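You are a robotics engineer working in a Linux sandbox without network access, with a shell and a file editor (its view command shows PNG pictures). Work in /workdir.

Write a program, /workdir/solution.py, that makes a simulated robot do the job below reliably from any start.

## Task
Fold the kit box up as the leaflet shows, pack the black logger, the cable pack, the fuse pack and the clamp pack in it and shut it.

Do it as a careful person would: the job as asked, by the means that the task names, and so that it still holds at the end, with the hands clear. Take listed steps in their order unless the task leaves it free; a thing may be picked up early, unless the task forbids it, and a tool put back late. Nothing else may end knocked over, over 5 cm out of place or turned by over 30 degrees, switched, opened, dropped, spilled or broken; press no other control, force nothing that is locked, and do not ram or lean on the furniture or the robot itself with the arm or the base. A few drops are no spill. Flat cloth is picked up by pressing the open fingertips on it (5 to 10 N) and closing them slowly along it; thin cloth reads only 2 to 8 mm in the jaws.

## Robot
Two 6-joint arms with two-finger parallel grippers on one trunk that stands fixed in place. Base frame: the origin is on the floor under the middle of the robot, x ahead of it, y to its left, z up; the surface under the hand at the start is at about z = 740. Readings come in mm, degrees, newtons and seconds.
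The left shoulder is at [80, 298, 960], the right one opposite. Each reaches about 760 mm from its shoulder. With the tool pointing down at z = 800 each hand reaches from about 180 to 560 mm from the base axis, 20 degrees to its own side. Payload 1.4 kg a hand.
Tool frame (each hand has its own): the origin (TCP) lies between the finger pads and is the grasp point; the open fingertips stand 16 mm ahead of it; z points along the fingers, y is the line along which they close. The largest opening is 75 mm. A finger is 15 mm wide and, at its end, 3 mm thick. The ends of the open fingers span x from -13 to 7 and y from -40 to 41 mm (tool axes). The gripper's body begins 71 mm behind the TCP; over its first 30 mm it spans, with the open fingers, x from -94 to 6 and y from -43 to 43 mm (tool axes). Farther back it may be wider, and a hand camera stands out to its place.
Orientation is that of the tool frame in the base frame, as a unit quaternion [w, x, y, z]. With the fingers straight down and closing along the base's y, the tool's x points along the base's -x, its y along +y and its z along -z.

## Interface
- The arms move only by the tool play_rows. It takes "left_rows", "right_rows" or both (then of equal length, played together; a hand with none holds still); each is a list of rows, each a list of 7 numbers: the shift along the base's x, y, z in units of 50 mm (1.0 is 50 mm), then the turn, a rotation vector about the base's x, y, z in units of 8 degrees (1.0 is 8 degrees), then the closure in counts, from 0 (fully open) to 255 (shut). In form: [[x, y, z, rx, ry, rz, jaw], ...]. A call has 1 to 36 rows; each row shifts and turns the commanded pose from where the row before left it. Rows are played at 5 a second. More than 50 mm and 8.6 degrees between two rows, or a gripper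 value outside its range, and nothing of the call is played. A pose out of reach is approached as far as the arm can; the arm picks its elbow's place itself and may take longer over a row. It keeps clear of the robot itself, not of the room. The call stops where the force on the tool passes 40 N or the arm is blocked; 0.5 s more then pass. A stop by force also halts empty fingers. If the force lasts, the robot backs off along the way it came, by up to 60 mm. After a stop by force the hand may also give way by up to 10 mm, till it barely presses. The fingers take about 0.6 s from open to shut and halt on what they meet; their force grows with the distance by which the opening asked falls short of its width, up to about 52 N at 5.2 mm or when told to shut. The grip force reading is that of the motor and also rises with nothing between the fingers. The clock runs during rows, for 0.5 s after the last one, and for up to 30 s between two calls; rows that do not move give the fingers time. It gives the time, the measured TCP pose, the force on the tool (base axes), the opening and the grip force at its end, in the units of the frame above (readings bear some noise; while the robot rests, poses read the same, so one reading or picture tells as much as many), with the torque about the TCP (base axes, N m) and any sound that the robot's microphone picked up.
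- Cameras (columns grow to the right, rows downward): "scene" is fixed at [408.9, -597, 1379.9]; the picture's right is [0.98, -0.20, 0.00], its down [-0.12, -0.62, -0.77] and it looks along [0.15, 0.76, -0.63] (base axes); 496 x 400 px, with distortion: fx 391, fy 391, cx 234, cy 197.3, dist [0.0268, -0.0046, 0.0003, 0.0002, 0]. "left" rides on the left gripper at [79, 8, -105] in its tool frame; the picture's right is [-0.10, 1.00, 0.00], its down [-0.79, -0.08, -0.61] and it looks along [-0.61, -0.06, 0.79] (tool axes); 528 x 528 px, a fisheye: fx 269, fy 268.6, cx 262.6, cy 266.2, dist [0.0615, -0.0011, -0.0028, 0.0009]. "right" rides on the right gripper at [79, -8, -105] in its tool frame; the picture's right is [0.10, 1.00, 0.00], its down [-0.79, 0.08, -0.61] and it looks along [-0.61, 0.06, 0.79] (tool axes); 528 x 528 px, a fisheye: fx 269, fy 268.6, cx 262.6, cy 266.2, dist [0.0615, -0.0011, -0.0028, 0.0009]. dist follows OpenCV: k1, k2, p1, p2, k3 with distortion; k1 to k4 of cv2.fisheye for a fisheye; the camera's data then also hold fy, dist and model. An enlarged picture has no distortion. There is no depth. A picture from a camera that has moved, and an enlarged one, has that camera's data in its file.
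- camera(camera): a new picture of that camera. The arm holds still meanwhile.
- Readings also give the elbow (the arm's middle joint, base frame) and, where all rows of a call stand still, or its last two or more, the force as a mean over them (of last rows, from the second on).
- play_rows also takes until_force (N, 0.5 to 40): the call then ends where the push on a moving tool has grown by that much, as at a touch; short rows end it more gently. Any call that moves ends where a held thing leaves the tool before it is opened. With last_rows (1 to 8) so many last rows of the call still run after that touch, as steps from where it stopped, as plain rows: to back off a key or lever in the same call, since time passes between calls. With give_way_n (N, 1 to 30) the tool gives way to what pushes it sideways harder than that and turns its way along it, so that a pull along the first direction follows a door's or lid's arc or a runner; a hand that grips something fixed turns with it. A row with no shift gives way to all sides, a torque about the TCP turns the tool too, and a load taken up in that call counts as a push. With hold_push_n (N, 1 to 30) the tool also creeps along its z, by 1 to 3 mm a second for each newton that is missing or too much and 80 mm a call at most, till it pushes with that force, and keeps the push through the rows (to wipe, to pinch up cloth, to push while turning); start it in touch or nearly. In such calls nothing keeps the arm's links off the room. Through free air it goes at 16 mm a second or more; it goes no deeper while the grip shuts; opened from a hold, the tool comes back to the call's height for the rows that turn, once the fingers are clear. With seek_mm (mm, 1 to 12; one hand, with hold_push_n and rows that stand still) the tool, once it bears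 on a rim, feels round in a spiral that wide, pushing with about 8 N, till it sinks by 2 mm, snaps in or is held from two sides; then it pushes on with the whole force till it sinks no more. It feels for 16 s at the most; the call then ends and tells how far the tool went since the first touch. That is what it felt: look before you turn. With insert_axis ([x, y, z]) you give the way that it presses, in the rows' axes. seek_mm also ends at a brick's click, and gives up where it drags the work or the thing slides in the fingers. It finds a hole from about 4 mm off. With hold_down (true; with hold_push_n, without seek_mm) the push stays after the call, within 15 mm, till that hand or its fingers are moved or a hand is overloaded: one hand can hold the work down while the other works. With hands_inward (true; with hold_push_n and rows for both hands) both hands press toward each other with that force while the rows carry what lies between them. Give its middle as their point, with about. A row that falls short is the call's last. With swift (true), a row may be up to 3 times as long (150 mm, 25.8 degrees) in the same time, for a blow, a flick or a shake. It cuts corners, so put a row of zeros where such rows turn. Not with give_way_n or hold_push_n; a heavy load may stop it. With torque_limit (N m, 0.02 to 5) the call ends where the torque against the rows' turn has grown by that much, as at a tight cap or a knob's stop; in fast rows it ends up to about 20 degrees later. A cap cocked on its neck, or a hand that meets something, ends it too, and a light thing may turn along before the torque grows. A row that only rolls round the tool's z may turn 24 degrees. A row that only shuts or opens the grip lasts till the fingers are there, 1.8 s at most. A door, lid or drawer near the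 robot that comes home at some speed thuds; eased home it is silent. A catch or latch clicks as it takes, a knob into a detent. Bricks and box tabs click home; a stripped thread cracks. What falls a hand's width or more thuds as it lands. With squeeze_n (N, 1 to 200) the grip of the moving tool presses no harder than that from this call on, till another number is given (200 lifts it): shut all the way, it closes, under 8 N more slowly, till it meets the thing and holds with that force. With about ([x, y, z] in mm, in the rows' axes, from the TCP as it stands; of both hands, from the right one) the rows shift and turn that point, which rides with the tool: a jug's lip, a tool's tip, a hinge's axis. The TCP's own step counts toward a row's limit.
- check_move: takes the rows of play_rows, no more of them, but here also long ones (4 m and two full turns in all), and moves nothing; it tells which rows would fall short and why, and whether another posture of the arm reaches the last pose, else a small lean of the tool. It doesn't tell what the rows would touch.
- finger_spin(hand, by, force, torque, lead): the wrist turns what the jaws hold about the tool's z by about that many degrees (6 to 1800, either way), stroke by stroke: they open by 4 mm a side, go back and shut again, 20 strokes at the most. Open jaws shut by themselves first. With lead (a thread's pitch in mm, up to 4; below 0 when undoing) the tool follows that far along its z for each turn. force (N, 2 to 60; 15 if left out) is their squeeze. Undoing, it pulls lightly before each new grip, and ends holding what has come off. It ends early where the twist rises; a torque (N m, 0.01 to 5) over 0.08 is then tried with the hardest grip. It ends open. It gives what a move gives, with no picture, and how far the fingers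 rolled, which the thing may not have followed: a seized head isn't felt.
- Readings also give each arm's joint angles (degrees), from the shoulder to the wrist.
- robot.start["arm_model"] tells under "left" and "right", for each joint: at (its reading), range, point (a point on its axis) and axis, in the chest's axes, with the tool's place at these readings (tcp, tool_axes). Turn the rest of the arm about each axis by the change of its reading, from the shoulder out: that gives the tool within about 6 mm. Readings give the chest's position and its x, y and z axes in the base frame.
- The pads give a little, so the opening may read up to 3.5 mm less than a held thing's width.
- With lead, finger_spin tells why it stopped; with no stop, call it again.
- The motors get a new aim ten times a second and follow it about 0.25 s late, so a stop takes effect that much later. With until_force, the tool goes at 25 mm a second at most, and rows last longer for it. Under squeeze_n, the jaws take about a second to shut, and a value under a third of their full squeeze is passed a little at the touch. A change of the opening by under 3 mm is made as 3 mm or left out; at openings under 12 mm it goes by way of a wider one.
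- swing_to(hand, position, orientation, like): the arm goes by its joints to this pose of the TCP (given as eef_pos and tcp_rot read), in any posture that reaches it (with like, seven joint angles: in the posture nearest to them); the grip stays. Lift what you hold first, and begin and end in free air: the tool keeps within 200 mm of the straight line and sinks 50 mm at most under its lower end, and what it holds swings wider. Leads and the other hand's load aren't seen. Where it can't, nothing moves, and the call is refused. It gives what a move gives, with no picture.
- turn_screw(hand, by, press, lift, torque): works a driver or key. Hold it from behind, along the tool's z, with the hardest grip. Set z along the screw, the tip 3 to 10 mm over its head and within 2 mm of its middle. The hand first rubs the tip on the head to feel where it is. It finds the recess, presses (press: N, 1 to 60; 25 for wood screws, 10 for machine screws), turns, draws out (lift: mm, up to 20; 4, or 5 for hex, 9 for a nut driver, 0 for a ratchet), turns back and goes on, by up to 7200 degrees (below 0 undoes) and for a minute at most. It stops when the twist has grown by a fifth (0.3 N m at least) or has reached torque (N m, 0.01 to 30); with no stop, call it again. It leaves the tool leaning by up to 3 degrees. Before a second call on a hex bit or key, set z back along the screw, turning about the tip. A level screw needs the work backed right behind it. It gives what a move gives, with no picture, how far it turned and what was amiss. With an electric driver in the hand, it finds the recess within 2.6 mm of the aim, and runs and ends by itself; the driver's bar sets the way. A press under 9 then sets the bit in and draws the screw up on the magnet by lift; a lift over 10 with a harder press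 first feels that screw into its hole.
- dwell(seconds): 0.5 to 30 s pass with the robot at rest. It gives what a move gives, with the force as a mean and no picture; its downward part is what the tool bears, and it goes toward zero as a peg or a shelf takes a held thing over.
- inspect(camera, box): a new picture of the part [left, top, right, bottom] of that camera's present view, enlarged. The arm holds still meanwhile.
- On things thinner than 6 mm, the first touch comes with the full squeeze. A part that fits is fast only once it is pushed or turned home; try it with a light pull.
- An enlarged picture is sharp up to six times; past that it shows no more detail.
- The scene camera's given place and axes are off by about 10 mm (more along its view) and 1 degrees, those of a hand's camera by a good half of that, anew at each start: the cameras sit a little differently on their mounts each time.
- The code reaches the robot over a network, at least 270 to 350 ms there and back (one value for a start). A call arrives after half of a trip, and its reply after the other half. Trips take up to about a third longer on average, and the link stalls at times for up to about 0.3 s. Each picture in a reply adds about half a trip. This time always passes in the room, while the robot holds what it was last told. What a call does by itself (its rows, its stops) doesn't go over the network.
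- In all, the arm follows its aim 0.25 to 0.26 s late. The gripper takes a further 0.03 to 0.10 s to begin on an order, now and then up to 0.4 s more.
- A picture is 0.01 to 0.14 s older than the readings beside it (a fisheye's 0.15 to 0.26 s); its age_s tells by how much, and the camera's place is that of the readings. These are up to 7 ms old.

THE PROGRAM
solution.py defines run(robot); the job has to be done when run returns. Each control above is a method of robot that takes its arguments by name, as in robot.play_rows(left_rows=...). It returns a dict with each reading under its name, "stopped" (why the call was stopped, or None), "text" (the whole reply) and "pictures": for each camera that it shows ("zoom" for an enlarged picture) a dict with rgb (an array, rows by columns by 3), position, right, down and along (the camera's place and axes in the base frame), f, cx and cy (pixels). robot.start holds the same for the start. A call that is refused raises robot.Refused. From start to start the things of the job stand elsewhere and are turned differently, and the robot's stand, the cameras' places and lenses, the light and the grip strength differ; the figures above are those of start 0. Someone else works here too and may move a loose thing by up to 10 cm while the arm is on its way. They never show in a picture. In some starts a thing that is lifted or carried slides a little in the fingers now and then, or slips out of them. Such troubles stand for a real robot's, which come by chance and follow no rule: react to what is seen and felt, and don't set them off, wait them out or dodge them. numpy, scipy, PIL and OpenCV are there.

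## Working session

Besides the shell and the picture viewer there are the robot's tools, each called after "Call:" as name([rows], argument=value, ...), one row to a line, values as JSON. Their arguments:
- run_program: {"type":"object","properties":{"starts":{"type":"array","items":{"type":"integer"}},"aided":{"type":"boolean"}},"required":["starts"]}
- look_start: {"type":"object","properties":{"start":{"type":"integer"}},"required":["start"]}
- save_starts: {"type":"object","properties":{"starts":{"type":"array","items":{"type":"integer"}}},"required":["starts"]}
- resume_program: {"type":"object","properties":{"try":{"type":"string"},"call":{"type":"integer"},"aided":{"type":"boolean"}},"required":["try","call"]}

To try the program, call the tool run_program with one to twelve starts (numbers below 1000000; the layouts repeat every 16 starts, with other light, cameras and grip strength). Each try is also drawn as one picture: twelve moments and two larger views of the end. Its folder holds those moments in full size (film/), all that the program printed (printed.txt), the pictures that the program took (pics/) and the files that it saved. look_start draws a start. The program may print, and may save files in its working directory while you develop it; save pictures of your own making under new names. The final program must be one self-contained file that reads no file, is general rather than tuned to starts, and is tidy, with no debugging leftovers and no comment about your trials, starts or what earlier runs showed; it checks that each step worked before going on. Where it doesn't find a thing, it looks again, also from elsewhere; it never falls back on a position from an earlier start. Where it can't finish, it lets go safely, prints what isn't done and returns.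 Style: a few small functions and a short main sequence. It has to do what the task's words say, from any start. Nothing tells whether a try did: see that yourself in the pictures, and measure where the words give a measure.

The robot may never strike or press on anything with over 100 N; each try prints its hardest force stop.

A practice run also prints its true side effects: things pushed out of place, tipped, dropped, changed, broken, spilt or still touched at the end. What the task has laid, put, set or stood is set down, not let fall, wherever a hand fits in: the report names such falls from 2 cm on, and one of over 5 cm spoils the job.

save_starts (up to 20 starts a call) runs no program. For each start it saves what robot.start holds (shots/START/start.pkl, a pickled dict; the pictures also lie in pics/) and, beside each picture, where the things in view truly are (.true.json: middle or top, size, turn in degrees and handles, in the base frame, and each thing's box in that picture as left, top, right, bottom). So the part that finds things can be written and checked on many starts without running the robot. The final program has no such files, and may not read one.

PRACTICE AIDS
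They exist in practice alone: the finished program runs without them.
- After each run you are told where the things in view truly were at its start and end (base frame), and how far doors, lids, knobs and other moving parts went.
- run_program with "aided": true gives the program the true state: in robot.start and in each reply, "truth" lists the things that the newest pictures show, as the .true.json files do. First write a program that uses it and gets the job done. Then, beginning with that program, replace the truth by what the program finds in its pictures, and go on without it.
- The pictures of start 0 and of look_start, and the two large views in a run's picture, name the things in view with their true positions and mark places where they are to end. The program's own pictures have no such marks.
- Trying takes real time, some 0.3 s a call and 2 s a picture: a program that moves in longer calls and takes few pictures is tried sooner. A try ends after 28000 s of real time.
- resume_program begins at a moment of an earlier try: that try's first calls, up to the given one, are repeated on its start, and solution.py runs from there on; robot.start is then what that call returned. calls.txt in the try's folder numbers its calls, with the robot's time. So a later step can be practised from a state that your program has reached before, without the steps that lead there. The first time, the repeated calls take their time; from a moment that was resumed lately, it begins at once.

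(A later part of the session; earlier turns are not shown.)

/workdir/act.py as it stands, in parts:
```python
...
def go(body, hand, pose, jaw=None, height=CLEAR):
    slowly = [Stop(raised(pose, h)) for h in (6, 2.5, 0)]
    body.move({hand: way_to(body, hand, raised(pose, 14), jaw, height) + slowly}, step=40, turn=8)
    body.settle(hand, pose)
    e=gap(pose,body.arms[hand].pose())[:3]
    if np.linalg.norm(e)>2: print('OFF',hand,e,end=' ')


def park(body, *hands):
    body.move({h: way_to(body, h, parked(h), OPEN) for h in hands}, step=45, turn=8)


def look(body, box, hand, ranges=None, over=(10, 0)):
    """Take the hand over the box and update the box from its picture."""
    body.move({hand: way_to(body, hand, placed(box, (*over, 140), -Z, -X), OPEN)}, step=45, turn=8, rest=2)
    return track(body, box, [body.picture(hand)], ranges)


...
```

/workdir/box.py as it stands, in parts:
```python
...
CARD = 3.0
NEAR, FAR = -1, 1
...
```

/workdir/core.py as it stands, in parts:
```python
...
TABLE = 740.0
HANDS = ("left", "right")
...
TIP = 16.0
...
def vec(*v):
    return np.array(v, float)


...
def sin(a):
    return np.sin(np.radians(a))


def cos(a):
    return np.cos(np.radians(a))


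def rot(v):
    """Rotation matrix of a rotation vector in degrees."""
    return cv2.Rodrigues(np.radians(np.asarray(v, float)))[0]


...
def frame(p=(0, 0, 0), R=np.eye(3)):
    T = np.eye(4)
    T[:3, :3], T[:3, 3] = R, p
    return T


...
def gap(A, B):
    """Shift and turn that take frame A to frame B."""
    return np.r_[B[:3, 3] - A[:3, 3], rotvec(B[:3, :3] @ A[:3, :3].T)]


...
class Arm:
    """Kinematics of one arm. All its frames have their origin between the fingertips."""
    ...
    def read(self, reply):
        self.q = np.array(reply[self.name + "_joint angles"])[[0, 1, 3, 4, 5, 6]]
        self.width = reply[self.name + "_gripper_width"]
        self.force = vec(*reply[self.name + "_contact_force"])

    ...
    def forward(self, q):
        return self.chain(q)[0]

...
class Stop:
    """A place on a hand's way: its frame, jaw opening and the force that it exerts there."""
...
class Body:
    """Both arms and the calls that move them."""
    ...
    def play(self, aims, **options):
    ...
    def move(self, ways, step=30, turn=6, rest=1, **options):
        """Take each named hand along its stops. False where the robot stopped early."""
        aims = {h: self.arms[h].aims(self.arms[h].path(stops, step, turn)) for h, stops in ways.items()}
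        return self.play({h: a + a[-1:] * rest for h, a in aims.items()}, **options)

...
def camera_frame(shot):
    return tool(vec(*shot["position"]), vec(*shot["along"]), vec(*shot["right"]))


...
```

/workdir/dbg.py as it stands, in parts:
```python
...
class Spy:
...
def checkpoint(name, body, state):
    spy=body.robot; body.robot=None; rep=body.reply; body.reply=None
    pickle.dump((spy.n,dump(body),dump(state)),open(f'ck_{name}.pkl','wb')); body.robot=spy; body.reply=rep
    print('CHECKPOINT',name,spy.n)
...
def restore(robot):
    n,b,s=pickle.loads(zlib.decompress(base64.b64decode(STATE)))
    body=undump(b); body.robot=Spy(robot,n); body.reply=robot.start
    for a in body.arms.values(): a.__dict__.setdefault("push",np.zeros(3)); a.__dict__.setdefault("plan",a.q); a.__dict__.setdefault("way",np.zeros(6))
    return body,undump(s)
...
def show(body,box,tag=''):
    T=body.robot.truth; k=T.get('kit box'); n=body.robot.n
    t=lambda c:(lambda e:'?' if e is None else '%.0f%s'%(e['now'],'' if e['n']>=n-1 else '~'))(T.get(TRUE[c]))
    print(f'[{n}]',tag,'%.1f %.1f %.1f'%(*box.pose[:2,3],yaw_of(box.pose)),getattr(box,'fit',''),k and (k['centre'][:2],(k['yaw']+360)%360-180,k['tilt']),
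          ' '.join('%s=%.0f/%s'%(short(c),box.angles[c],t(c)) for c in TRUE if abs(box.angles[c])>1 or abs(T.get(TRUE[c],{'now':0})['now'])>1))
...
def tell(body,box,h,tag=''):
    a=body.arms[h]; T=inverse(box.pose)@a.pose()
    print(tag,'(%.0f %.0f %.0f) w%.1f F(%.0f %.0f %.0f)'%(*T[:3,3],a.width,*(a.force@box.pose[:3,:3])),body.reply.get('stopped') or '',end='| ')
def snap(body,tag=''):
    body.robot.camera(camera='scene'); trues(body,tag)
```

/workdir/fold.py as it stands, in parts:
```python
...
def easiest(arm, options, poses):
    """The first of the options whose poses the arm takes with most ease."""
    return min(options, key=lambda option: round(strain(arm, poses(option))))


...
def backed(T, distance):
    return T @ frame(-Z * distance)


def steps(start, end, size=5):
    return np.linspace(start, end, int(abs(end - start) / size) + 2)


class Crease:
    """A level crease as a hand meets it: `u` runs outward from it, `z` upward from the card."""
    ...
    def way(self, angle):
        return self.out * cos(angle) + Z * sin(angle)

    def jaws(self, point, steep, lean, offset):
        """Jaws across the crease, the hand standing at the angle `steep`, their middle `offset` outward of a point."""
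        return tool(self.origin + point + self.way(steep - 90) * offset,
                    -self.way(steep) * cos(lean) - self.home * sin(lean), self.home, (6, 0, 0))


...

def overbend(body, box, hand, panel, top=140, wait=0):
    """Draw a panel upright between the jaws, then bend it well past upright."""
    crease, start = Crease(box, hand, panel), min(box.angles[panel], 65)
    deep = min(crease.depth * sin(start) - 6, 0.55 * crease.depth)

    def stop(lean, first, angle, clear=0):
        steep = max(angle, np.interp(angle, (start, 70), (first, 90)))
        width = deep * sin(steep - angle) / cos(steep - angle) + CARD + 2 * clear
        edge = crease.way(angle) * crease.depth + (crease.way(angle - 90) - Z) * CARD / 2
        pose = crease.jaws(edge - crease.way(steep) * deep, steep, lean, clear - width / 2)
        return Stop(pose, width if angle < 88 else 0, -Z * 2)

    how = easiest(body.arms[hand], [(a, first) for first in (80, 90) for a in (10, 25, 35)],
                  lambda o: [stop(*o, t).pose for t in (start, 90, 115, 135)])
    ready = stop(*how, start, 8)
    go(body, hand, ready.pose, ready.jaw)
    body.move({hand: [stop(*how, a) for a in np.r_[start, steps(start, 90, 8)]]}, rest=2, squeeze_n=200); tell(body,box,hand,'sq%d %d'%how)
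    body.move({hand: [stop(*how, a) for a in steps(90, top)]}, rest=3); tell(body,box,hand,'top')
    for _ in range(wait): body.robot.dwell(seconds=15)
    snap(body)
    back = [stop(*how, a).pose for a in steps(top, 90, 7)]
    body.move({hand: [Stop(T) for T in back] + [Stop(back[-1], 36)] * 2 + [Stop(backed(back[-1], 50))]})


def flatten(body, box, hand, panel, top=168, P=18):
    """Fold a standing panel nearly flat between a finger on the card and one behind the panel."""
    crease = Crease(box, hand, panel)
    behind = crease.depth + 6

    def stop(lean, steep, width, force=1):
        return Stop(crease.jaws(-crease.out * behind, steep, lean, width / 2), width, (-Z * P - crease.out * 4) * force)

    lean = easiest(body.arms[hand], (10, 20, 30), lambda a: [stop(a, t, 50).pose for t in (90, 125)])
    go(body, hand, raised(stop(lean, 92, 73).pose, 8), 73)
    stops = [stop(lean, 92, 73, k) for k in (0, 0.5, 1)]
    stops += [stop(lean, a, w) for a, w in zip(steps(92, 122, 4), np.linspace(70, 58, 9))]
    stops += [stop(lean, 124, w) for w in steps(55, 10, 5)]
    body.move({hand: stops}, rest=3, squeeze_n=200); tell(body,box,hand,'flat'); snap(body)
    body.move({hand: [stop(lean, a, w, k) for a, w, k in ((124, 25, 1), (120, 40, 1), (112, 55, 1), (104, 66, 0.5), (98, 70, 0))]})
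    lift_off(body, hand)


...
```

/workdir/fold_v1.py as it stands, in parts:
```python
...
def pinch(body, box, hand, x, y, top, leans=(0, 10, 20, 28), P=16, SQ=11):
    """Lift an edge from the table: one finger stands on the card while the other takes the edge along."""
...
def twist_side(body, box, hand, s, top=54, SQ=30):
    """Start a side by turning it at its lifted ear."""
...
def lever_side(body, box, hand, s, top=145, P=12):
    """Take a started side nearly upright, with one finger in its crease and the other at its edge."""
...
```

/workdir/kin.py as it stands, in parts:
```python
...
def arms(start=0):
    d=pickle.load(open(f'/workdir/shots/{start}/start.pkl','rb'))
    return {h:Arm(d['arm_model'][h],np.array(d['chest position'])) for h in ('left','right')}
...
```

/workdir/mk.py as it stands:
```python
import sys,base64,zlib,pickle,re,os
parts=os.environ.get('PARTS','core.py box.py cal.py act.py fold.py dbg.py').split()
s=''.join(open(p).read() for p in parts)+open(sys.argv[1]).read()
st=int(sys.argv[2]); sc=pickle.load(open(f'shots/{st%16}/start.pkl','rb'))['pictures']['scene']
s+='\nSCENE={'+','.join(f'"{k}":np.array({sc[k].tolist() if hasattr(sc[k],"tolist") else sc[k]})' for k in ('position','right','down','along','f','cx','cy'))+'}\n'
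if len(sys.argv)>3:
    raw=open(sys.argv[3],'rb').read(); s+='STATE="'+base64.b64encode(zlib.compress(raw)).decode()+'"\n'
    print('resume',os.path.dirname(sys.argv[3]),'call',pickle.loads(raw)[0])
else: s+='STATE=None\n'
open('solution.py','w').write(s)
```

```bash
cd /workdir; cat > e29.py <<'E'
def run(robot):
    body,box=restore(robot); L,R=body.arms['left'],body.arms['right']
    box.pose=frame((445,131,TABLE),rot(Z*-10.5)); box.angles.update({'top':9,'inner':70,'flap':77,('side',NEAR):73,('wing',NEAR):74})
    park(body,'right'); look(body,box,'left'); show(body,box)
    p=('side',NEAR)
    for wait in (0,0,1,4,8):
        overbend(body,box,'left',p,wait=wait); snap(body); box.angles[p]=76
        body.robot.dwell(seconds=20)
        look(body,box,'left',{p:(60,90)},(-50,0)); show(body,box)
    for i in range(3): body.robot.dwell(seconds=30); snap(body)
E
python3 mk.py e29.py 13 runs/051_start13/ck_six.pkl
```

```text
resume runs/051_start13 call 268
```

Call:
resume_program(try="051_start13", call=268, aided=true)

```text
start 13: the program ran to its end; ended at 1203 s after 82 calls; force stops 0; side effects: none; picture: runs/054_start13/film.png
truly, at the start (base frame, mm): kit box middle [443.0, 120.0, 741.0], turned -173.0 degrees; black logger middle [343.0, -296.0, 749.0], turned 59.0 degrees; kit box inside top [443.0, 119.0, 743.0], turned -173.0 degrees; cable pack middle [537.0, -328.0, 749.0], turned 2.0 degrees; fuse pack middle [352.0, 429.0, 748.0], turned 20.0 degrees; clamp pack middle [482.0, 400.0, 749.0], turned -171.0 degrees; kit box right front ear middle [315.0, 218.0, 741.0], turned to -0.0 degrees (shut 90.0, open 0.0); kit box right side middle [328.0, 107.0, 741.0], turned to 0.0 degrees (shut 90.0, open 0.0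); kit box right back ear middle [341.0, -3.0, 741.0], turned to 0.0 degrees (shut 90.0, open 0.0); kit box right lid wing middle [364.0, -111.0, 741.0], turned to 0.0 degrees (shut 90.0, open 0.0); kit box front wall middle [430.0, 231.0, 741.0], turned to -0.0 degrees (shut 90.0, open 0.0); kit box wall top middle [427.0, 258.0, 741.0], turned to -0.0 degrees (shut 90.0, open 0.0); kit box inner wall middle [423.0, 286.0, 741.0], turned to -0.0 degrees (shut 90.0, open 0.0); kit box back wall middle [456.0, 10.0, 741.0], turned to -0.0 degrees (shut 90.0, open 0.0); kit box lid middle [468.0, -96.0, 741.0], turned to 0.0 degrees (shut 90.0, open 0.0); kit box lid flap middle [480.0, -196.0, 741.0], turned to 0.0 degrees (shut 90.0, open 0.0)
truly, at the end (base frame, mm): kit box middle [505.0, 90.0, 742.0], turned 153.0 degrees; black logger middle [343.0, -296.0, 749.0], turned 59.0 degrees; kit box inside top [504.0, 89.0, 743.0], turned 153.0 degrees; cable pack middle [537.0, -328.0, 749.0], turned 2.0 degrees; fuse pack middle [352.0, 429.0, 748.0], turned 20.0 degrees; clamp pack middle [482.0, 400.0, 749.0], turned -171.0 degrees; kit box right side middle [418.0, 136.0, 765.0], turned to 74.2 degrees (shut 90.0, open 0.0); kit box right back ear middle [367.0, 37.0, 765.0], turned to -0.8 degrees (shut 90.0, open 0.0); kit box right front ear middle [469.0, 236.0, 765.0], turned to -1.4 degrees (shut 90.0, open 0.0); kit box back wall middle [454.0, -9.0, 742.0], turned to -0.0 degrees (shut 90.0, open 0.0); kit box front wall middle [556.0, 189.0, 742.0], turned to 0.7 degrees (shut 90.0, open 0.0); kit box inner wall middle [573.0, 221.0, 767.0], turned to 67.8 degrees (shut 90.0, open 0.0); kit box left side middle [605.0, 38.0, 754.0], turned to 29.6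 degrees (shut 90.0, open 0.0); kit box wall top middle [569.0, 214.0, 743.0], turned to 8.9 degrees (shut 90.0, open 0.0); kit box left back ear middle [554.0, -60.0, 754.0], turned to -0.1 degrees (shut 90.0, open 0.0); kit box lid flap middle [365.0, -179.0, 761.0], turned to 76.1 degrees (shut 90.0, open 0.0)
truly, parts that move: kit box right front ear turns from 90 (shut) to 0 (open) degrees: -0 at the start, -2.8 to -0 on the way, -1.4 at the end; kit box right side turns from 90 (shut) to 0 (open) degrees: 0 at the start, 0 to 112.7 on the way, 74.2 at the end; kit box right back ear turns from 90 (shut) to 0 (open) degrees: 0 at the start, -1.1 to 0 on the way, -0.8 at the end; kit box right lid wing turns from 90 (shut) to 0 (open) degrees: 0 at the start, 0 to 74.3 on the way, 74.1 at the end; kit box front wall turns from 90 (shut) to 0 (open) degrees: -0 at the start, -0.1 to 0.7 on the way, 0.7 at the end; kit box wall top turns from 90 (shut) to 0 (open) degrees: -0 at the start, -0 to 9.2 on the way, 8.9 at the end; kit box inner wall turns from 90 (shut) to 0 (open) degrees: -0 at the start, -0 to 70.5 on the way, 67.8 at the end; kit box back wall turns from 90 (shut) to 0 (open) degrees: -0 at the start, -0.3 to 0.1 on the way, -0 at the end
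[271]  443.6 131.9 -11.0 (188, 217) ([449.0, 126.0], -11.0, 0) top=9/9 inner=71/70 flap=80/77~ s-=74/73 be-=0/-1 w-=76/74~ s+=30/30
sq35 80 (-95 26 23) w0.0 F(-2 -1 1) | top (-75 26 14) w0.0 F(-6 0 3) | [279]  ([512.0, 79.0, 745.0], -25.0, 2) top=9 inner=70 flap=76 s-=37 w-=74 s+=30
[281]  ([512.0, 79.0, 742.0], -25.0, 0) top=9 inner=70 flap=76 s-=58 w-=74 s+=30~
[284]  507.3 84.6 -24.1 (121, 254) ([512.0, 79.0], -25.0, 0) top=9/9 inner=71/70 flap=81/76 s-=58/58 w-=75/74 s+=30/30
sq10 80 (-94 24 20) w2.4 F(-4 -1 -0) | top (-74 25 19) w2.4 F(-3 -0 7) | [290]  ([524.0, 74.0, 741.0], -24.0, 0) top=9 inner=70 flap=76~ s-=110 fe-=-2 w-=74~ s+=30 fe+=3
[292]  ([510.0, 82.0, 742.0], -26.0, 0) top=9 inner=69 flap=76 s-=74 fe-=-1 w-=74~ s+=30 fe+=1
[295]  507.5 85.2 -24.9 (147, 232) ([510.0, 82.0], -26.0, 0) top=6/9 inner=69/69 flap=80/76 s-=73/74 fe-=0/-1 w-=73/74~ s+=33/30 fe+=0/1
OFF left [-1.3  1.8 -0.5] sq10 80 (-94 26 20) w2.7 F(-4 -0 1) | top (-74 26 19) w2.8 F(1 1 7) | [304]  ([525.0, 78.0, 741.0], -25.0, 0) top=9 inner=69 flap=76 s-=110 fe-=-2 w-=74~ s+=30 fe+=5
[306]  ([509.0, 84.0, 742.0], -26.0, 0) top=9 inner=69 flap=76 s-=74 fe-=-1 w-=74~ s+=30 fe+=1
[309]  504.8 88.1 -25.3 (145, 233) ([509.0, 84.0], -26.0, 0) top=6/9 inner=68/69 flap=80/76 s-=73/74 fe-=0/-1 w-=74/74~ s+=33/30 fe+=0/1
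sq10 80 (-95 24 21) w2.7 F(-3 1 0) | top (-73 26 20) w2.7 F(-1 -0 6) | [318]  ([522.0, 82.0, 741.0], -25.0, 0) top=9 inner=69 flap=76 s-=111 fe-=-3 w-=74~ s+=30 fe+=1
[320]  ([506.0, 87.0, 742.0], -26.0, 0) top=9 inner=69 flap=76 s-=74 fe-=-1 w-=74~ s+=30 fe+=1
[323]  502.5 92.4 -25.9 (142, 230) ([506.0, 87.0], -26.0, 0) top=6/9 inner=68/69 flap=81/76 s-=73/74 fe-=0/-1 w-=74/74~ s+=32/30 fe+=0/1
sq10 80 (-93 25 21) w2.1 F(-5 -0 1) | top (-75 26 20) w2.1 F(-2 2 8) | [339]  ([515.0, 87.0, 741.0], -24.0, 0) top=9 inner=69 flap=76 s-=113 fe-=-3 w-=74~ s+=30 fe+=1
[341]  ([505.0, 90.0, 742.0], -27.0, 0) top=9 inner=68 flap=76 s-=74 fe-=-1 w-=74~ s+=30 fe+=1
[344]  502.2 94.2 -26.8 (147, 236) ([505.0, 90.0], -27.0, 0) top=5/9 inner=67/68 flap=80/76 s-=73/74 fe-=0/-1 w-=74/74~ s+=33/30 fe+=0/1
[346]  ([505.0, 90.0, 742.0], -27.0, 0) top=9 inner=68 flap=76 s-=74 fe-=-1 w-=74~ s+=30 fe+=1
[348]  ([505.0, 90.0, 742.0], -27.0, 0) top=9 inner=68 flap=76 s-=74 fe-=-1 w-=74~ s+=30 fe+=1
[350]  ([505.0, 90.0, 742.0], -27.0, 0) top=9 inner=68 flap=76 s-=74 fe-=-1 w-=74~ s+=30 fe+=1
```

```bash
cd /workdir; cat > e30.py <<'E'
def run(robot):
    body,box=restore(robot); L,R=body.arms['left'],body.arms['right']
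    look(body,box,'left'); show(body,box)
    for s in (FAR,):
        if pinch(body,box,'left',111*s,77,58)<45: return
        box.angles['front ear',s]=28
        look(body,box,'left')
        twist_side(body,box,'left',s)
        box.angles['side',s]=24
        look(body,box,'left'); show(body,box)
        lever_side(body,box,'left',s)
        box.angles['side',s]=40
        look(body,box,'left',{('side',s):(20,60)}); show(body,box)
        p=('side',s)
        for wait in (0,0,0,1,4,8):
            overbend(body,box,'left',p,wait=wait); box.angles[p]=76
            look(body,box,'left',{p:(60,90)}); show(body,box)
        for i in range(2): body.robot.dwell(seconds=30); snap(body)
    checkpoint('far',body,box)
E
PARTS="core.py box.py cal.py act.py fold_v1.py fold.py dbg.py" python3 mk.py e30.py 13 runs/028_start13/ck_placed.pkl
```

```text
resume runs/028_start13 call 69
```

Call:
resume_program(try="028_start13", call=69, aided=true)

```text
start 13: the program ran to its end; ended at 684 s after 110 calls; force stops 0; side effects: none; picture: runs/055_start13/film.png
truly, at the start (base frame, mm): kit box middle [443.0, 120.0, 741.0], turned -173.0 degrees; black logger middle [343.0, -296.0, 749.0], turned 59.0 degrees; kit box inside top [443.0, 119.0, 743.0], turned -173.0 degrees; cable pack middle [537.0, -328.0, 749.0], turned 2.0 degrees; fuse pack middle [352.0, 429.0, 748.0], turned 20.0 degrees; clamp pack middle [482.0, 400.0, 749.0], turned -171.0 degrees; kit box right front ear middle [315.0, 218.0, 741.0], turned to -0.0 degrees (shut 90.0, open 0.0); kit box right side middle [328.0, 107.0, 741.0], turned to 0.0 degrees (shut 90.0, open 0.0); kit box right back ear middle [341.0, -3.0, 741.0], turned to 0.0 degrees (shut 90.0,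 open 0.0); kit box right lid wing middle [364.0, -111.0, 741.0], turned to 0.0 degrees (shut 90.0, open 0.0); kit box front wall middle [430.0, 231.0, 741.0], turned to -0.0 degrees (shut 90.0, open 0.0); kit box wall top middle [427.0, 258.0, 741.0], turned to -0.0 degrees (shut 90.0, open 0.0); kit box inner wall middle [423.0, 286.0, 741.0], turned to -0.0 degrees (shut 90.0, open 0.0); kit box back wall middle [456.0, 10.0, 741.0], turned to -0.0 degrees (shut 90.0, open 0.0); kit box lid middle [468.0, -96.0, 741.0], turned to 0.0 degrees (shut 90.0, open 0.0); kit box lid flap middle [480.0, -196.0, 741.0], turned to 0.0 degrees (shut 90.0, open 0.0)
truly, at the end (base frame, mm): kit box middle [413.0, 82.0, 742.0], turned 175.0 degrees; black logger middle [343.0, -296.0, 749.0], turned 59.0 degrees; kit box inside top [413.0, 80.0, 743.0], turned 175.0 degrees; cable pack middle [537.0, -328.0, 749.0], turned 2.0 degrees; fuse pack middle [352.0, 429.0, 748.0], turned 20.0 degrees; clamp pack middle [482.0, 400.0, 749.0], turned -171.0 degrees; kit box left side middle [527.0, 73.0, 750.0], turned to 20.6 degrees (shut 90.0, open 0.0); kit box back wall middle [404.0, -29.0, 741.0], turned to -0.0 degrees (shut 90.0, open 0.0); kit box front wall middle [422.0, 193.0, 742.0], turned to 0.0 degrees (shut 90.0, open 0.0); kit box right side middle [297.0, 91.0, 742.0], turned to 0.5 degrees (shut 90.0, open 0.0); kit box left front ear middle [531.0, 182.0, 763.0], turned to 27.9 degrees (shut 90.0, open 0.0); kit box wall top middle [424.0, 221.0, 742.0], turned to 0.3 degrees (shut 90.0, open 0.0); kit box left back ear middle [518.0, -37.0, 750.0], turned to 0.1 degrees (shut 90.0, open 0.0); kit box right back ear middle [289.0, -19.0, 742.0], turned to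 0.1 degrees (shut 90.0, open 0.0); kit box right front ear middle [306.0, 203.0, 742.0], turned to 0.1 degrees (shut 90.0, open 0.0); kit box inner wall middle [426.0, 248.0, 742.0], turned to 0.1 degrees (shut 90.0, open 0.0)
truly, parts that move: kit box right front ear turns from 90 (shut) to 0 (open) degrees: -0 at the start, -0 to 0.2 on the way, 0.1 at the end; kit box right side turns from 90 (shut) to 0 (open) degrees: 0 at the start, 0 to 0.8 on the way, 0.5 at the end; kit box right back ear turns from 90 (shut) to 0 (open) degrees: 0 at the start, 0 to 0.2 on the way, 0.1 at the end; kit box right lid wing turns from 90 (shut) to 0 (open) degrees: 0 at the start, 0 to 0.3 on the way, 0.3 at the end; kit box front wall turns from 90 (shut) to 0 (open) degrees: -0 at the start, -0.4 to 0.2 on the way, 0 at the end; kit box wall top turns from 90 (shut) to 0 (open) degrees: -0 at the start, -0 to 0.5 on the way, 0.3 at the end; kit box inner wall turns from 90 (shut) to 0 (open) degrees: -0 at the start, -0 to 0.1 on the way, 0.1 at the end; kit box back wall turns from 90 (shut) to 0 (open) degrees: -0 at the start, -0.2 to 3.3 on the way, -0 at the end
[71]  379.2 97.8 0.9 (188, 239) ([384.0, 94.0], 0.0, 0) 
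dn (113 116 3) w64.7 F(-2 -1 22) | top (114 95 31) w55.3 F(-2 4 14) | sq (113 110 6) w42.8 F(2 1 6) | top (102 106 27) w42.7 F(-2 1 7) | [87]  389.3 95.2 -1.3 (179, 235) ([394.0, 91.0], -2.0, 0) s+=26/26 fe+=29/28
LAG left [-0.2 -0.   1.6 -0.  -0.   0. ] [ 23.5  59.5  61.8  51.9  77.9 -69.2] lever 10 145 (98 25 24) w38.9 F(-4 1 15) | [94]  ([392.0, 92.0, 741.0], -3.0, 0) s+=86 fe+=28
[97]  389.5 97.2 -2.2 (166, 213) ([394.0, 92.0], -3.0, 0) s+=44/44 fe+=30/28
LAG left [-0.   0.9  0.3 -1.9 -0.  -0. ] [ 17.1  64.4  54.9  62.6  60.7 -74.6] LAG left [-0.  -0.4  1.  -1.3 -0.  -0.3] [ 17.1  64.9  53.2  62.1  59.9 -75.2] sq25 80 (85 26 18) w0.0 F(5 -1 -1) | top (64 29 10) w0.0 F(0 0 2) | [105]  ([384.0, 84.0, 741.0], 1.0, 0) s+=21 fe+=28
[108]  381.1 89.7 1.3 (148, 192) ([385.0, 84.0], 1.0, 0) s+=60/21 fe+=31/28
LAG left [ 0.   0.1  1.4 -0.  -0.  -0. ] [ 22.6  65.3  49.4  66.4  73.7 -67.1] OFF left [ 4.9 -2.5  2.3] sq10 80 (87 25 15) w0.0 F(4 -2 -1) | top (67 31 9) w0.0 F(-0 -0 3) | [116]  ([380.0, 86.0, 741.0], 2.0, 0) s+=20 fe+=28 w+=1~
[119]  376.8 90.9 2.6 (153, 199) ([380.0, 86.0], 2.0, 0) s+=61/20 fe+=31/28 w+=0/1~
LAG left [-0.  -0.2  0.6 -1.4 -0.1  0.1] [ 22.7  63.7  55.3  65.3  74.  -65.8] sq10 80 (89 26 17) w0.0 F(5 -1 -1) | top (66 31 9) w0.0 F(1 -0 2) | [126]  ([392.0, 87.0, 741.0], -1.0, 0) s+=20 fe+=28 w+=1~
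[129]  388.6 91.3 0.1 (160, 227) ([392.0, 86.0], -1.0, 0) s+=64/20 fe+=30/28 w+=0/1~
OFF left [-0.3  1.   3.5] sq25 80 (89 26 19) w0.0 F(4 -0 -1) | top (63 30 10) w0.0 F(2 1 3) | [138]  ([401.0, 84.0, 741.0], -2.0, 0) s+=20 fe+=28 w+=1~
[141]  398.0 89.0 -1.6 (172, 224) ([401.0, 84.0], -2.0, 0) s+=65/20 fe+=30/28 w+=0/1~
OFF left [ 3.9 -1.4  3.3] sq25 80 (89 26 20) w0.0 F(5 -1 -2) | top (64 31 10) w0.0 F(1 -0 2) | [153]  ([405.0, 83.0, 741.0], -3.0, 0) s+=21 fe+=28 w+=1~
[156]  401.9 88.4 -2.2 (182, 218) ([406.0, 83.0], -3.0, 0) s+=64/21 fe+=30/28 w+=0/1~
LAG left [-0.  -1.6  1.4 -1.3 -0.  -0. ] [ 14.3  64.8  55.1  61.4  50.7 -77. ] OFF left [-1.4 -0.5 -3.3] sq35 80 (92 27 23) w0.0 F(5 1 -2) | top (63 30 12) w0.0 F(1 0 2) | [172]  ([413.0, 82.0, 741.0], -5.0, 0) s+=21 fe+=28 w+=1~
[175]  409.0 86.8 -4.0 (186, 219) ([413.0, 82.0], -5.0, 0) s+=65/21 fe+=30/28 w+=0/1~
[177]  ([413.0, 82.0, 742.0], -5.0, 0) s+=21 fe+=28 w+=1~
[179]  ([413.0, 82.0, 742.0], -5.0, 0) s+=21 fe+=28 w+=1~
CHECKPOINT far 179
```

```bash
cd /workdir; python3 - <<'E'
s=open('fold.py').read()
a=s.index('def overbend'); b=s.index('def flatten')
s=s[:a]+'''def overbend(body, box, hand, panel, top=150, wait=0, P=8):
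    """Draw a panel upright between the jaws, then bend it well past upright."""
    crease, start = Crease(box, hand, panel), min(box.angles[panel], 65)
    deep = min(crease.depth * sin(start) - 6, 0.55 * crease.depth)

    def stop(lean, angle, clear=0):
        steep = max(angle, 90)
        width = deep * sin(steep - angle) / cos(steep - angle) + CARD + 2 * clear
        edge = crease.way(angle) * crease.depth + (crease.way(angle - 90) - Z) * CARD / 2
        pose = crease.jaws(edge - crease.way(steep) * deep, steep, lean, clear - width / 2)
        return Stop(pose, width if angle < 88 else 0, -Z * np.interp(angle, (start, 90, top), (0, 2, P)))

    lean = easiest(body.arms[hand], (10, 20, 30), lambda a: [stop(a, t).pose for t in (start, 90, 115, 135)])
    ready = stop(lean, start, 12)
    go(body, hand, ready.pose, ready.jaw)
    body.move({hand: [stop(lean, a) for a in np.r_[start, steps(start, 90, 8)]]}, rest=2, squeeze_n=200); tell(body,box,hand,'sq%d'%lean)
    body.move({hand: [stop(lean, a) for a in steps(90, top)]}, rest=3); tell(body,box,hand,'top')
    for _ in range(wait): body.robot.dwell(seconds=15)
    snap(body)
    back = [stop(lean, a) for a in steps(top, 90, 7)]
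    body.move({hand: back + [Stop(back[-1].pose, 36)] * 2 + [Stop(backed(back[-1].pose, 50))]})


'''+s[b:]
open('fold.py','w').write(s)
E
cat > e30.py <<'E'
def run(robot):
    body,box=restore(robot); L,R=body.arms['left'],body.arms['right']
    look(body,box,'left'); show(body,box)
    for s in (FAR,):
        if pinch(body,box,'left',111*s,77,58)<45: return
        box.angles['front ear',s]=28
        look(body,box,'left')
        twist_side(body,box,'left',s)
        box.angles['side',s]=24
        look(body,box,'left'); show(body,box)
        lever_side(body,box,'left',s)
        box.angles['side',s]=40
        look(body,box,'left',{('side',s):(20,60)}); show(body,box)
        p=('side',s); checkpoint('half',body,box)
        for top,wait in ((140,0),(140,0),(140,4),(152,0),(162,0),(162,4)):
            overbend(body,box,'left',p,top,wait); box.angles[p]=76
            look(body,box,'left',{p:(20,90)}); show(body,box)
            if box.angles[p]<60: return
        for i in range(2): body.robot.dwell(seconds=30); snap(body)
    checkpoint('far',body,box)
E
PARTS="core.py box.py cal.py act.py fold_v1.py fold.py dbg.py" python3 mk.py e30.py 13 runs/028_start13/ck_placed.pkl
```

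```text
resume runs/028_start13 call 69
```

Call:
resume_program(try="028_start13", call=69, aided=true)

```text
start 13: the program ran to its end; ended at 607 s after 106 calls; force stops 0; side effects: none; picture: runs/056_start13/film.png
truly, at the start (base frame, mm): kit box middle [443.0, 120.0, 741.0], turned -173.0 degrees; black logger middle [343.0, -296.0, 749.0], turned 59.0 degrees; kit box inside top [443.0, 119.0, 743.0], turned -173.0 degrees; cable pack middle [537.0, -328.0, 749.0], turned 2.0 degrees; fuse pack middle [352.0, 429.0, 748.0], turned 20.0 degrees; clamp pack middle [482.0, 400.0, 749.0], turned -171.0 degrees; kit box right front ear middle [315.0, 218.0, 741.0], turned to -0.0 degrees (shut 90.0, open 0.0); kit box right side middle [328.0, 107.0, 741.0], turned to 0.0 degrees (shut 90.0, open 0.0); kit box right back ear middle [341.0, -3.0, 741.0], turned to 0.0 degrees (shut 90.0, open 0.0); kit box right lid wing middle [364.0, -111.0, 741.0], turned to 0.0 degrees (shut 90.0, open 0.0); kit box front wall middle [430.0, 231.0, 741.0], turned to -0.0 degrees (shut 90.0, open 0.0); kit box wall top middle [427.0, 258.0, 741.0], turned to -0.0 degrees (shut 90.0, open 0.0); kit box inner wall middle [423.0, 286.0, 741.0], turned to -0.0 degrees (shut 90.0, open 0.0); kit box back wall middle [456.0, 10.0, 741.0], turned to -0.0 degrees (shut 90.0, open 0.0); kit box lid middle [468.0, -96.0, 741.0], turned to 0.0 degrees (shut 90.0, open 0.0); kit box lid flap middle [480.0, -196.0, 741.0], turned to 0.0 degrees (shut 90.0, open 0.0)
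truly, at the end (base frame, mm): kit box middle [404.0, 89.0, 741.0], turned 175.0 degrees; black logger middle [343.0, -296.0, 749.0], turned 59.0 degrees; kit box inside top [404.0, 88.0, 743.0], turned 175.0 degrees; cable pack middle [537.0, -328.0, 749.0], turned 2.0 degrees; fuse pack middle [352.0, 429.0, 748.0], turned 20.0 degrees; clamp pack middle [482.0, 400.0, 749.0], turned -171.0 degrees; kit box left side middle [494.0, 82.0, 766.0], turned to 92.7 degrees (shut 90.0, open 0.0); kit box front wall middle [413.0, 200.0, 742.0], turned to 0.6 degrees (shut 90.0, open 0.0); kit box back wall middle [395.0, -22.0, 741.0], turned to -0.0 degrees (shut 90.0, open 0.0); kit box left back ear middle [503.0, -24.0, 767.0], turned to -37.0 degrees (shut 90.0, open 0.0); kit box right side middle [288.0, 99.0, 742.0], turned to 0.6 degrees (shut 90.0, open 0.0); kit box left front ear middle [520.0, 187.0, 767.0], turned to -37.0 degrees (shut 90.0, open 0.0); kit box wall top middle [415.0, 228.0, 742.0], turned to -0.0 degrees (shut 90.0, open 0.0); kit box right back ear middle [280.0, -12.0, 742.0], turned to 0.7 degrees (shut 90.0, open 0.0); kit box right front ear middle [297.0, 211.0, 742.0], turned to 0.1 degrees (shut 90.0, open 0.0); kit box inner wall middle [417.0, 255.0, 743.0], turned to 0.9 degrees (shut 90.0, open 0.0)
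truly, parts that move: kit box right front ear turns from 90 (shut) to 0 (open) degrees: -0 at the start, -0 to 0.2 on the way, 0.1 at the end; kit box right side turns from 90 (shut) to 0 (open) degrees: 0 at the start, 0 to 0.8 on the way, 0.6 at the end; kit box right back ear turns from 90 (shut) to 0 (open) degrees: 0 at the start, 0 to 1.2 on the way, 0.7 at the end; kit box right lid wing turns from 90 (shut) to 0 (open) degrees: 0 at the start, 0 to 0 on the way, 0 at the end; kit box front wall turns from 90 (shut) to 0 (open) degrees: -0 at the start, -0.4 to 0.7 on the way, 0.6 at the end; kit box wall top turns from 90 (shut) to 0 (open) degrees: -0 at the start, -0 to 0.4 on the way, -0 at the end; kit box inner wall turns from 90 (shut) to 0 (open) degrees: -0 at the start, -0 to 1.3 on the way, 0.9 at the end; kit box back wall turns from 90 (shut) to 0 (open) degrees: -0 at the start, -0.3 to 0.1 on the way, -0 at the end
[71]  379.8 98.5 0.9 (187, 235) ([384.0, 94.0], 0.0, 0) 
dn (111 117 3) w64.8 F(-2 -1 23) | top (113 96 31) w54.5 F(-3 2 13) | sq (114 109 6) w42.8 F(-1 1 5) | top (102 107 26) w42.7 F(-1 0 6) | [91]  389.5 99.7 -2.4 (177, 233) ([394.0, 95.0], -3.0, 0) s+=26/26 fe+=29/28
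LAG left [-0.  -0.2  1.6 -1.2 -0.  -0. ] [ 23.2  60.1  63.2  52.4  77.9 -70.3] LAG left [-0.   0.2  1.5 -0.7 -0.2  0.3] [ 23.1  59.2  62.1  52.8  77.7 -70.9] OFF left [ 2.  -2.3 -0.5] lever 10 145 (100 23 25) w37.7 F(-3 0 15) | [98]  ([394.0, 96.0, 741.0], -4.0, 0) s+=86 fe+=28
[101]  392.3 101.2 -3.3 (176, 215) ([395.0, 96.0], -4.0, 0) s+=45/44 fe+=29/28
CHECKPOINT half 101
OFF left [ 0.1 -0.1  4.3] sq10 (90 27 22) w2.1 F(6 -1 1) | top (71 26 16) w2.1 F(-4 2 12) | [109]  ([389.0, 102.0, 741.0], -5.0, 0) inner=1 be-=1 s+=139 fe+=-6 be+=-6
[112]  395.3 99.9 -3.1 (160, 212) ([398.0, 96.0], -4.0, 0) inner=0/1 be-=0/1 s+=76/76 fe+=29/7 be+=0/-1
OFF left [ 0.4 -1.1  2.9] sq10 (92 26 21) w2.1 F(7 -0 -0) | top (69 26 15) w2.1 F(-4 2 12) | [120]  ([392.0, 102.0, 741.0], -4.0, 0) inner=1 be-=1 s+=139 fe+=-6 be+=-6
[123]  397.1 100.6 -3.2 (161, 204) ([400.0, 96.0], -4.0, 0) inner=0/1 s+=80/80 fe+=29/5 be+=0/-1
sq10 (86 28 18) w2.1 F(5 -1 -0) | top (67 27 13) w2.1 F(-3 -0 12) | [134]  ([389.0, 102.0, 741.0], -4.0, 0) inner=1 s+=140 fe+=-8 be+=-7
[137]  397.3 100.0 -3.2 (151, 192) ([400.0, 96.0], -4.0, 0) inner=0/1 s+=83/83 fe+=29/2 be+=0/-1
OFF left [ 4.4 -1.9  4.4] sq10 (87 28 18) w2.1 F(5 -1 -0) | top (66 27 13) w3.1 F(-2 -1 14) | [145]  ([388.0, 101.0, 741.0], -4.0, 0) inner=1 s+=148 fe+=-24 be+=-23
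[148]  398.0 98.2 -3.6 (147, 190) ([400.0, 94.0], -4.0, 0) inner=0/1 s+=87/87 fe+=31/-4 be+=0/-11
sq10 (88 29 19) w2.1 F(5 -1 -0) | top (64 26 11) w4.1 F(-4 2 15) | [155]  ([389.0, 96.0, 741.0], -5.0, 0) inner=1 s+=154 fe+=-37 be+=-38
[158]  399.5 95.8 -3.7 (155, 202) ([402.0, 92.0], -4.0, 0) inner=0/1 s+=91/90 fe+=32/-30 be+=0/-30
sq10 (88 27 17) w2.1 F(6 -1 -0) | top (65 26 9) w2.2 F(-4 3 15) | [168]  ([393.0, 94.0, 742.0], -5.0, 0) s+=157 fe+=-66 be+=-66
[171]  402.4 94.3 -3.9 (181, 216) ([404.0, 89.0], -5.0, 0) s+=93/93 fe+=34/-37 be+=0/-37
[173]  ([404.0, 89.0, 741.0], -5.0, 0) s+=93 fe+=-37 be+=-37
[175]  ([404.0, 89.0, 741.0], -5.0, 0) s+=93 fe+=-37 be+=-37
CHECKPOINT far 175
```

```bash
cd /workdir; cat > a18.py <<'E'
exec(open('core.py').read())
import pickle,glob
np.set_printoptions(precision=2,suppress=True,linewidth=200)
st=pickle.load(open('shots/13/start.pkl','rb'))
arms={h:Arm(h,st) for h in HANDS}
for s in pickle.load(open('runs/022_start13/shots.pkl','rb')):
    a=arms[s['hand']]
    print(s['hand'],s['q'],gap(a.forward(s['q'])@a.mount,camera_frame(s)))
E
python3 a18.py; sed -n 100,112p runs/056_start13/calls.txt | cut -c1-300
```

```text
left [25.8  6.9 96.2 76.3 88.7 25.4] [-0. -0.  0.  0.  0.  0.]
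right [43.5 15.  85.3 79.1 89.  42.4] [0. 0. 0. 0. 0. 0.]
left [ 24.69  16.69 107.51  56.41  89.34  67.59] [ 0.43 -1.61 -0.19 -0.06 -0.05  0.01]
left [ 44.09  26.9  100.11  29.11 106.29  21.31] [ 0.02 -0.95 -0.36  0.07 -0.21 -0.14]
left [ 21.41  24.71 101.93  24.08  69.51 -48.39] [ 0.59  0.82  0.01 -0.08 -0.16 -0.12]
left [ 19.21  38.19  81.71  56.39 110.29  44.31] [ 0.06 -0.25 -0.43  0.19  0.18  0.18]
left [ 14.61  18.61 100.61  72.39  71.01 -76.12] [ 0.08  0.15 -0.59 -0.14  0.16 -0.07]
left [ 28.69  28.31 102.92  37.8   63.21 -27.1 ] [-0.47 -0.5  -1.08 -0.01  0.2   0.01]
right [ 24.49  17.23 107.51  56.41  89.75  67.29] [ 1.7   1.96 -0.14  0.06 -0.09 -0.05]
right [ 44.45  26.91  99.8   29.61 106.72  21.41] [ 0.72 -0.12 -1.38  0.06 -0.29  0.13]
right [ 21.21  24.31 101.71  24.41  69.01 -48.39] [ 0.07 -2.55 -0.75  0.16 -0.23  0.1 ]
right [ 19.01  38.41  81.61  56.69 110.2   44.09] [ 1.73  0.14 -1.37 -0.16 -0.01 -0.37]
right [ 14.71  18.49 100.71  72.29  70.91 -75.79] [-0.4  -3.19 -0.2   0.18  0.05 -0.04]
right [ 28.69  28.34 102.39  38.11  62.79 -27.21] [-2.37 -1.36 -2.15  0.08  0.25 -0.15]
100 243.6 s play_rows
101 244.0 s camera
102 249.7 s play_rows
103 251.3 s play_rows
104 253.0 s play_rows
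105 254.6 s play_rows
106 256.2 s play_rows
107 259.1 s play_rows
108 262.9 s play_rows
109 263.2 s camera
110 268.8 s play_rows
111 273.2 s play_rows
112 273.5 s camera
```

```bash
cd /workdir; cat kin.py | head -50; python3 - <<'E'
import pickle,numpy as np
np.set_printoptions(precision=3,suppress=True,linewidth=200)
for s in (13,0):
    st=pickle.load(open(f'shots/{s}/start.pkl','rb'))
    m=st['arm_model']['left']
    for k,v in m.items(): print(k,v)
    print(st['chest position'],st['chest axes'],st['left_eef_pos'],st['left_tcp_rot'],st['left_joint angles'])
l=pickle.load(open('runs/006_start13/log.pkl','rb')); print(len(l),type(l[0]), l[0].keys() if isinstance(l[0],dict) else [type(x) for x in l[0]])
E
```

```text
import numpy as np, pickle
from scipy.spatial.transform import Rotation as Rot
def rv(v): return Rot.from_rotvec(np.radians(v)).as_matrix()
class Arm:
    def __init__(s, m, chest):
        k=[0,1,3,4,5,6]
        s.at=np.array(m['at'])[k]; s.rng=np.array(m['range'])[k]
        s.pt=np.array(m['point'])[k]+chest; s.ax=np.array(m['axis'])[k]
        s.ax/=np.linalg.norm(s.ax,axis=1)[:,None]
        s.p=np.array(m['tcp'])+chest; s.R=np.array(m['tool_axes']).T
    def fk(s,q,full=False):
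        R=np.eye(3); t=np.zeros(3); P=[];A=[]
        for i in range(6):
            P.append(R@s.pt[i]+t); A.append(R@s.ax[i])
            Ri=rv(s.ax[i]*(q[i]-s.at[i]))
            t=t+R@(s.pt[i]-Ri@s.pt[i]); R=R@Ri
        p=R@s.p+t
        if full: return p,R@s.R,np.array(P),np.array(A)
        return p,R@s.R
    def ik(s,p,R,q=None,n=60):
        q=np.array(s.at if q is None else q,float)
        for _ in range(n):
            pc,Rc,P,A=s.fk(q,True)
            e=np.r_[p-pc,200*Rot.from_matrix(R@Rc.T).as_rotvec()]
            if np.linalg.norm(e)<0.05: break
            J=np.vstack([np.cross(A,pc-P).T,200*A.T])
            d=np.degrees(np.linalg.solve(J.T@J+100*np.eye(6),J.T@e))
            d*=min(1,20/np.abs(d).max())
            q=np.clip(q+d,s.rng[:,0],s.rng[:,1])
        return q,np.linalg.norm(e)
def arms(start=0):
    d=pickle.load(open(f'/workdir/shots/{start}/start.pkl','rb'))
    return {h:Arm(d['arm_model'][h],np.array(d['chest position'])) for h in ('left','right')}
DOWN=np.diag([-1.,1,-1])
if __name__=='__main__':
    A=arms()
    a=A['left']
    np.set_printoptions(precision=1,suppress=True)
    print(a.fk([0,0,90,0,90,0],True))
    print(A['right'].fk([0,0,90,0,90,0],True))
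    for tilt in (-30,-15,0,15,30,45,60,90):
      for z in (755,800,900):
        out=[]
        for x in range(100,900,10):
            q,e=a.ik(np.array([x,300.,z]),rv([0,-tilt,0])@DOWN)
            if e<1: out.append(x)
        print(tilt,z,(min(out)-60,max(out)-60) if out else None)
at [25.8, 6.85, 0.0, 96.19, 76.27, 88.69, 25.41]
range [[-148.0, 173.0], [-88.0, 118.0], [0.0, 0.0], [2.0, 175.0], [-88.0, 88.0], [2.0, 178.0], [-118.0, 118.0]]
point [[60.0, 300.0, -40.9], [78.0, 291.3, 0.0], [78.0, 291.3, 0.0], [106.4, 277.6, 262.1], [333.4, 167.8, 265.3], [369.8, 150.2, 191.8], [334.3, 166.5, 156.0]]
axis [[0.0, 0.0, -1.0], [0.4352, 0.9003, 0.0], [0.0, 0.0, 0.0], [0.4352, 0.9003, 0.0], [0.4352, 0.9003, 0.0], [0.9003, -0.4351, 0.012], [-0.0009, 0.0258, 0.9997]]
slides [False, False, False, False, False, False, False]
tcp [290.4, 163.5, 25.0]
tool_axes [[-1.0, 0.0069, -0.0011], [0.007, 0.9996, -0.0258], [0.0009, -0.0258, -0.9997]]
[0.0, 0.1, 960.2] [[1.0, 0.0004, 0.0], [-0.0004, 1.0, 0.0], [0.0, 0.0, 1.0]] [290.2, 163.7, 985.1] [0.001, 0.004, 1.0, -0.013] [25.8, 6.9, 0.0, 96.2, 76.3, 88.7, 25.4]
at [6.52, 0.88, 0.0, 97.64, 80.75, 89.58, 6.31]
range [[-148.0, 173.0], [-88.0, 118.0], [0.0, 0.0], [2.0, 175.0], [-88.0, 88.0], [2.0, 178.0], [-118.0, 118.0]]
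point [[60.0, 300.0, -40.9], [79.9, 297.7, 0.0], [79.9, 297.7, 0.0], [83.9, 297.2, 264.0], [333.5, 268.7, 287.0], [373.6, 264.2, 213.5], [334.8, 268.4, 177.7]]
axis [[0.0, 0.0, -1.0], [0.1135, 0.9935, 0.0], [0.0, 0.0, 0.0], [0.1135, 0.9935, 0.0], [0.1135, 0.9935, 0.0], [0.9935, -0.1135, 0.0128], [-0.0119, 0.0087, 0.9999]]
slides [False, False, False, False, False, False, False]
tcp [292.4, 267.4, 46.2]
tool_axes [[-0.9999, 0.0036, -0.0119], [0.0037, 1.0, -0.0087], [0.0119, -0.0087, -0.9999]]
[-0.1, -0.1, 960.0] [[1.0, 0.0004, 0.0], [-0.0004, 1.0, 0.0], [0.0, 0.0, 1.0]] [292.4, 267.5, 1006.1] [0.006, 0.002, 1.0, -0.004] [6.5, 0.9, 0.0, 97.6, 80.8, 89.6, 6.3]
44 <class 'dict'> dict_keys(['cam', 'pic', 'read', 'truth', 'cmd'])
```

```bash
cd /workdir; cat > a18.py <<'E'
exec(open('core.py').read())
import pickle,glob
from scipy.spatial.transform import Rotation as Rot
np.set_printoptions(precision=2,suppress=True,linewidth=200)
st=pickle.load(open('shots/13/start.pkl','rb'))
arms={h:Arm(h,st) for h in HANDS}
l=pickle.load(open('runs/006_start13/log.pkl','rb'))
print(l[3]['read'].keys())
for e in l[::3]:
    r=e['read']; h=e['cam']
    if h not in arms: continue
    a=arms[h]; a.read(r)
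    w,x,y,z=r[h+'_tcp_rot']; T=frame(r[h+'_eef_pos'],Rot.from_quat([x,y,z,w]).as_matrix())@frame((0,0,TIP))
    print(h,a.q,gap(a.forward(a.q),T),r.get('chest position'),r.get('chest axes'))
E
python3 a18.py
```

```text
dict_keys(['stopped', 'clock', 'left_eef_pos', 'left_tcp_rot', 'left_contact_force', 'left_mean force', 'left_ft_torque', 'left_gripper_width', 'left_grip_force', 'left_joint angles', 'left_elbow', 'right_eef_pos', 'right_tcp_rot', 'right_contact_force', 'right_mean force', 'right_ft_torque', 'right_gripper_width', 'right_grip_force', 'right_joint angles', 'right_elbow', "left joints allow a turn about the tool's z of", 'chest position', 'chest axes', 'truth'])
left [ 44.6  25.1 103.9  32.1 112.2 -58.9] [-0.13 -0.01 -0.53 -0.09 -0.01 -0.06] [0.0, 0.1, 960.2] [[1.0, 0.0, 0.0], [0.0, 1.0, 0.0], [0.0, 0.0, 1.0]]
left [ 16.8  32.6 107.6   8.8 118.8  75.7] [-0.06 -0.13 -0.66  0.01  0.02  0.03] [0.0, 0.1, 960.2] [[1.0, 0.0, 0.0], [0.0, 1.0, 0.0], [0.0, 0.0, 1.0]]
left [ 30.9  17.5 125.9  22.5  67.  -51.2] [-0.05  0.06 -0.44  0.06 -0.02 -0.01] [0.0, 0.1, 960.2] [[1.0, 0.0, 0.0], [0.0, 1.0, 0.0], [0.0, 0.0, 1.0]]
left [  25.4   31.1   93.1   63.1   63.8 -100.5] [-0.1  -0.53 -0.17 -0.05 -0.03 -0.08] [0.0, 0.1, 960.2] [[1.0, 0.0, 0.0], [0.0, 1.0, 0.0], [0.0, 0.0, 1.0]]
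left [  7.4  16.6 111.1  56.4  60.3  -3.3] [ 0.18 -0.3   0.1  -0.03 -0.08  0.02] [0.0, 0.1, 960.2] [[1.0, 0.0, 0.0], [0.0, 1.0, 0.0], [0.0, 0.0, 1.0]]
left [ 33.2  33.7  83.5  59.9  88.2 -69.1] [-0.16  0.03 -0.32  0.09  0.05  0.  ] [0.0, 0.1, 960.2] [[1.0, 0.0, 0.0], [0.0, 1.0, 0.0], [0.0, 0.0, 1.0]]
left [ 41.8  32.9  85.2  60.8  93.6 -71.3] [ 0.16 -0.35 -0.31 -0.06 -0.06 -0.04] [0.0, 0.1, 960.2] [[1.0, 0.0, 0.0], [0.0, 1.0, 0.0], [0.0, 0.0, 1.0]]
left [  7.6  30.5  93.8  28.6  68.8 -24.4] [-0.51 -0.57 -0.68 -0.03  0.13 -0.05] [0.0, 0.1, 960.2] [[1.0, 0.0, 0.0], [0.0, 1.0, 0.0], [0.0, 0.0, 1.0]]
right [36.8 41.8 73.9 28.4 92.5 13.3] [ 0.21  0.11 -0.25  0.04 -0.01  0.01] [0.0, 0.1, 960.2] [[1.0, 0.0, 0.0], [0.0, 1.0, 0.0], [0.0, 0.0, 1.0]]
right [51.3 50.7 65.  45.3 82.5 55.9] [-0.2  -0.16 -0.46 -0.11 -0.03  0.07] [0.0, 0.1, 960.2] [[1.0, 0.0, 0.0], [0.0, 1.0, 0.0], [0.0, 0.0, 1.0]]
right [ 54.4  38.6  81.6  40.  108.1 -68.3] [ 0.17 -0.08 -0.02  0.03  0.03  0.04] [0.0, 0.1, 960.2] [[1.0, 0.0, 0.0], [0.0, 1.0, 0.0], [0.0, 0.0, 1.0]]
right [ 35.1  68.2  26.9  75.7 102.9 -49.5] [ 0.32 -0.11  0.06  0.08 -0.07 -0.01] [0.0, 0.1, 960.2] [[1.0, 0.0, 0.0], [0.0, 1.0, 0.0], [0.0, 0.0, 1.0]]
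right [35.2 47.  68.1 43.3 68.2 -1.3] [ 0.27 -0.33  0.33 -0.04 -0.03  0.02] [0.0, 0.1, 960.2] [[1.0, 0.0, 0.0], [0.0, 1.0, 0.0], [0.0, 0.0, 1.0]]
right [ 56.8  24.2 125.9  -1.4 102.4 -69.7] [ 0.21 -0.49 -0.16  0.03  0.04  0.02] [0.0, 0.1, 960.2] [[1.0, 0.0, 0.0], [0.0, 1.0, 0.0], [0.0, 0.0, 1.0]]
right [30.6 34.1 91.5 56.2 81.5 64.7] [-0.3  -0.38 -0.2  -0.02  0.09 -0.05] [0.0, 0.1, 960.2] [[1.0, 0.0, 0.0], [0.0, 1.0, 0.0], [0.0, 0.0, 1.0]]
```

```bash
cd /workdir; cat > e31.py <<'E'
def lagtest(body,h,q):
    L=body.arms[h]; out=[]; q=np.array(q,float)
    n=int(abs(q-L.q).max()/7)+1
    body.play({h:[(L.q+(q-L.q)*t,75) for t in np.arange(1,n+1)/n]})
    for s,pat in ((1,np.ones(6)),(-1,np.ones(6)),(1,vec(1,1,-1,1,-1,1)),(-1,vec(1,1,-1,1,-1,1))):
        body.play({h:[(q+s*k*pat,75) for k in (-4,-4,-4,-2,0,1,2,2.4,2.7,3,3)]}); out.append((L.aim-L.q,s*pat))
    f=lambda v:' '.join('%5.2f'%x for x in v)
    print(q.astype(int),'z%.0f'%L.pose()[2,3],'mid',f((out[0][0]+out[1][0])/2),'half',f((out[0][0]-out[1][0])/2),'| mid',f((out[2][0]+out[3][0])/2),'half',f((out[2][0]-out[3][0])/2*pat))
def run(robot):
    body=Body(Spy(robot)); park(body,'left','right')
    for h in ('left',):
        for q in ((23,15,100,60,88,0),(23,35,85,52,78,-70),(23,48,62,62,78,-70),(23,55,45,55,60,-70),(23,55,45,20,90,0),(23,20,135,0,110,60),(23,35,70,80,70,60)):
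            lagtest(body,h,q)
E
python3 mk.py e31.py 13
```

```text
(no output)
```

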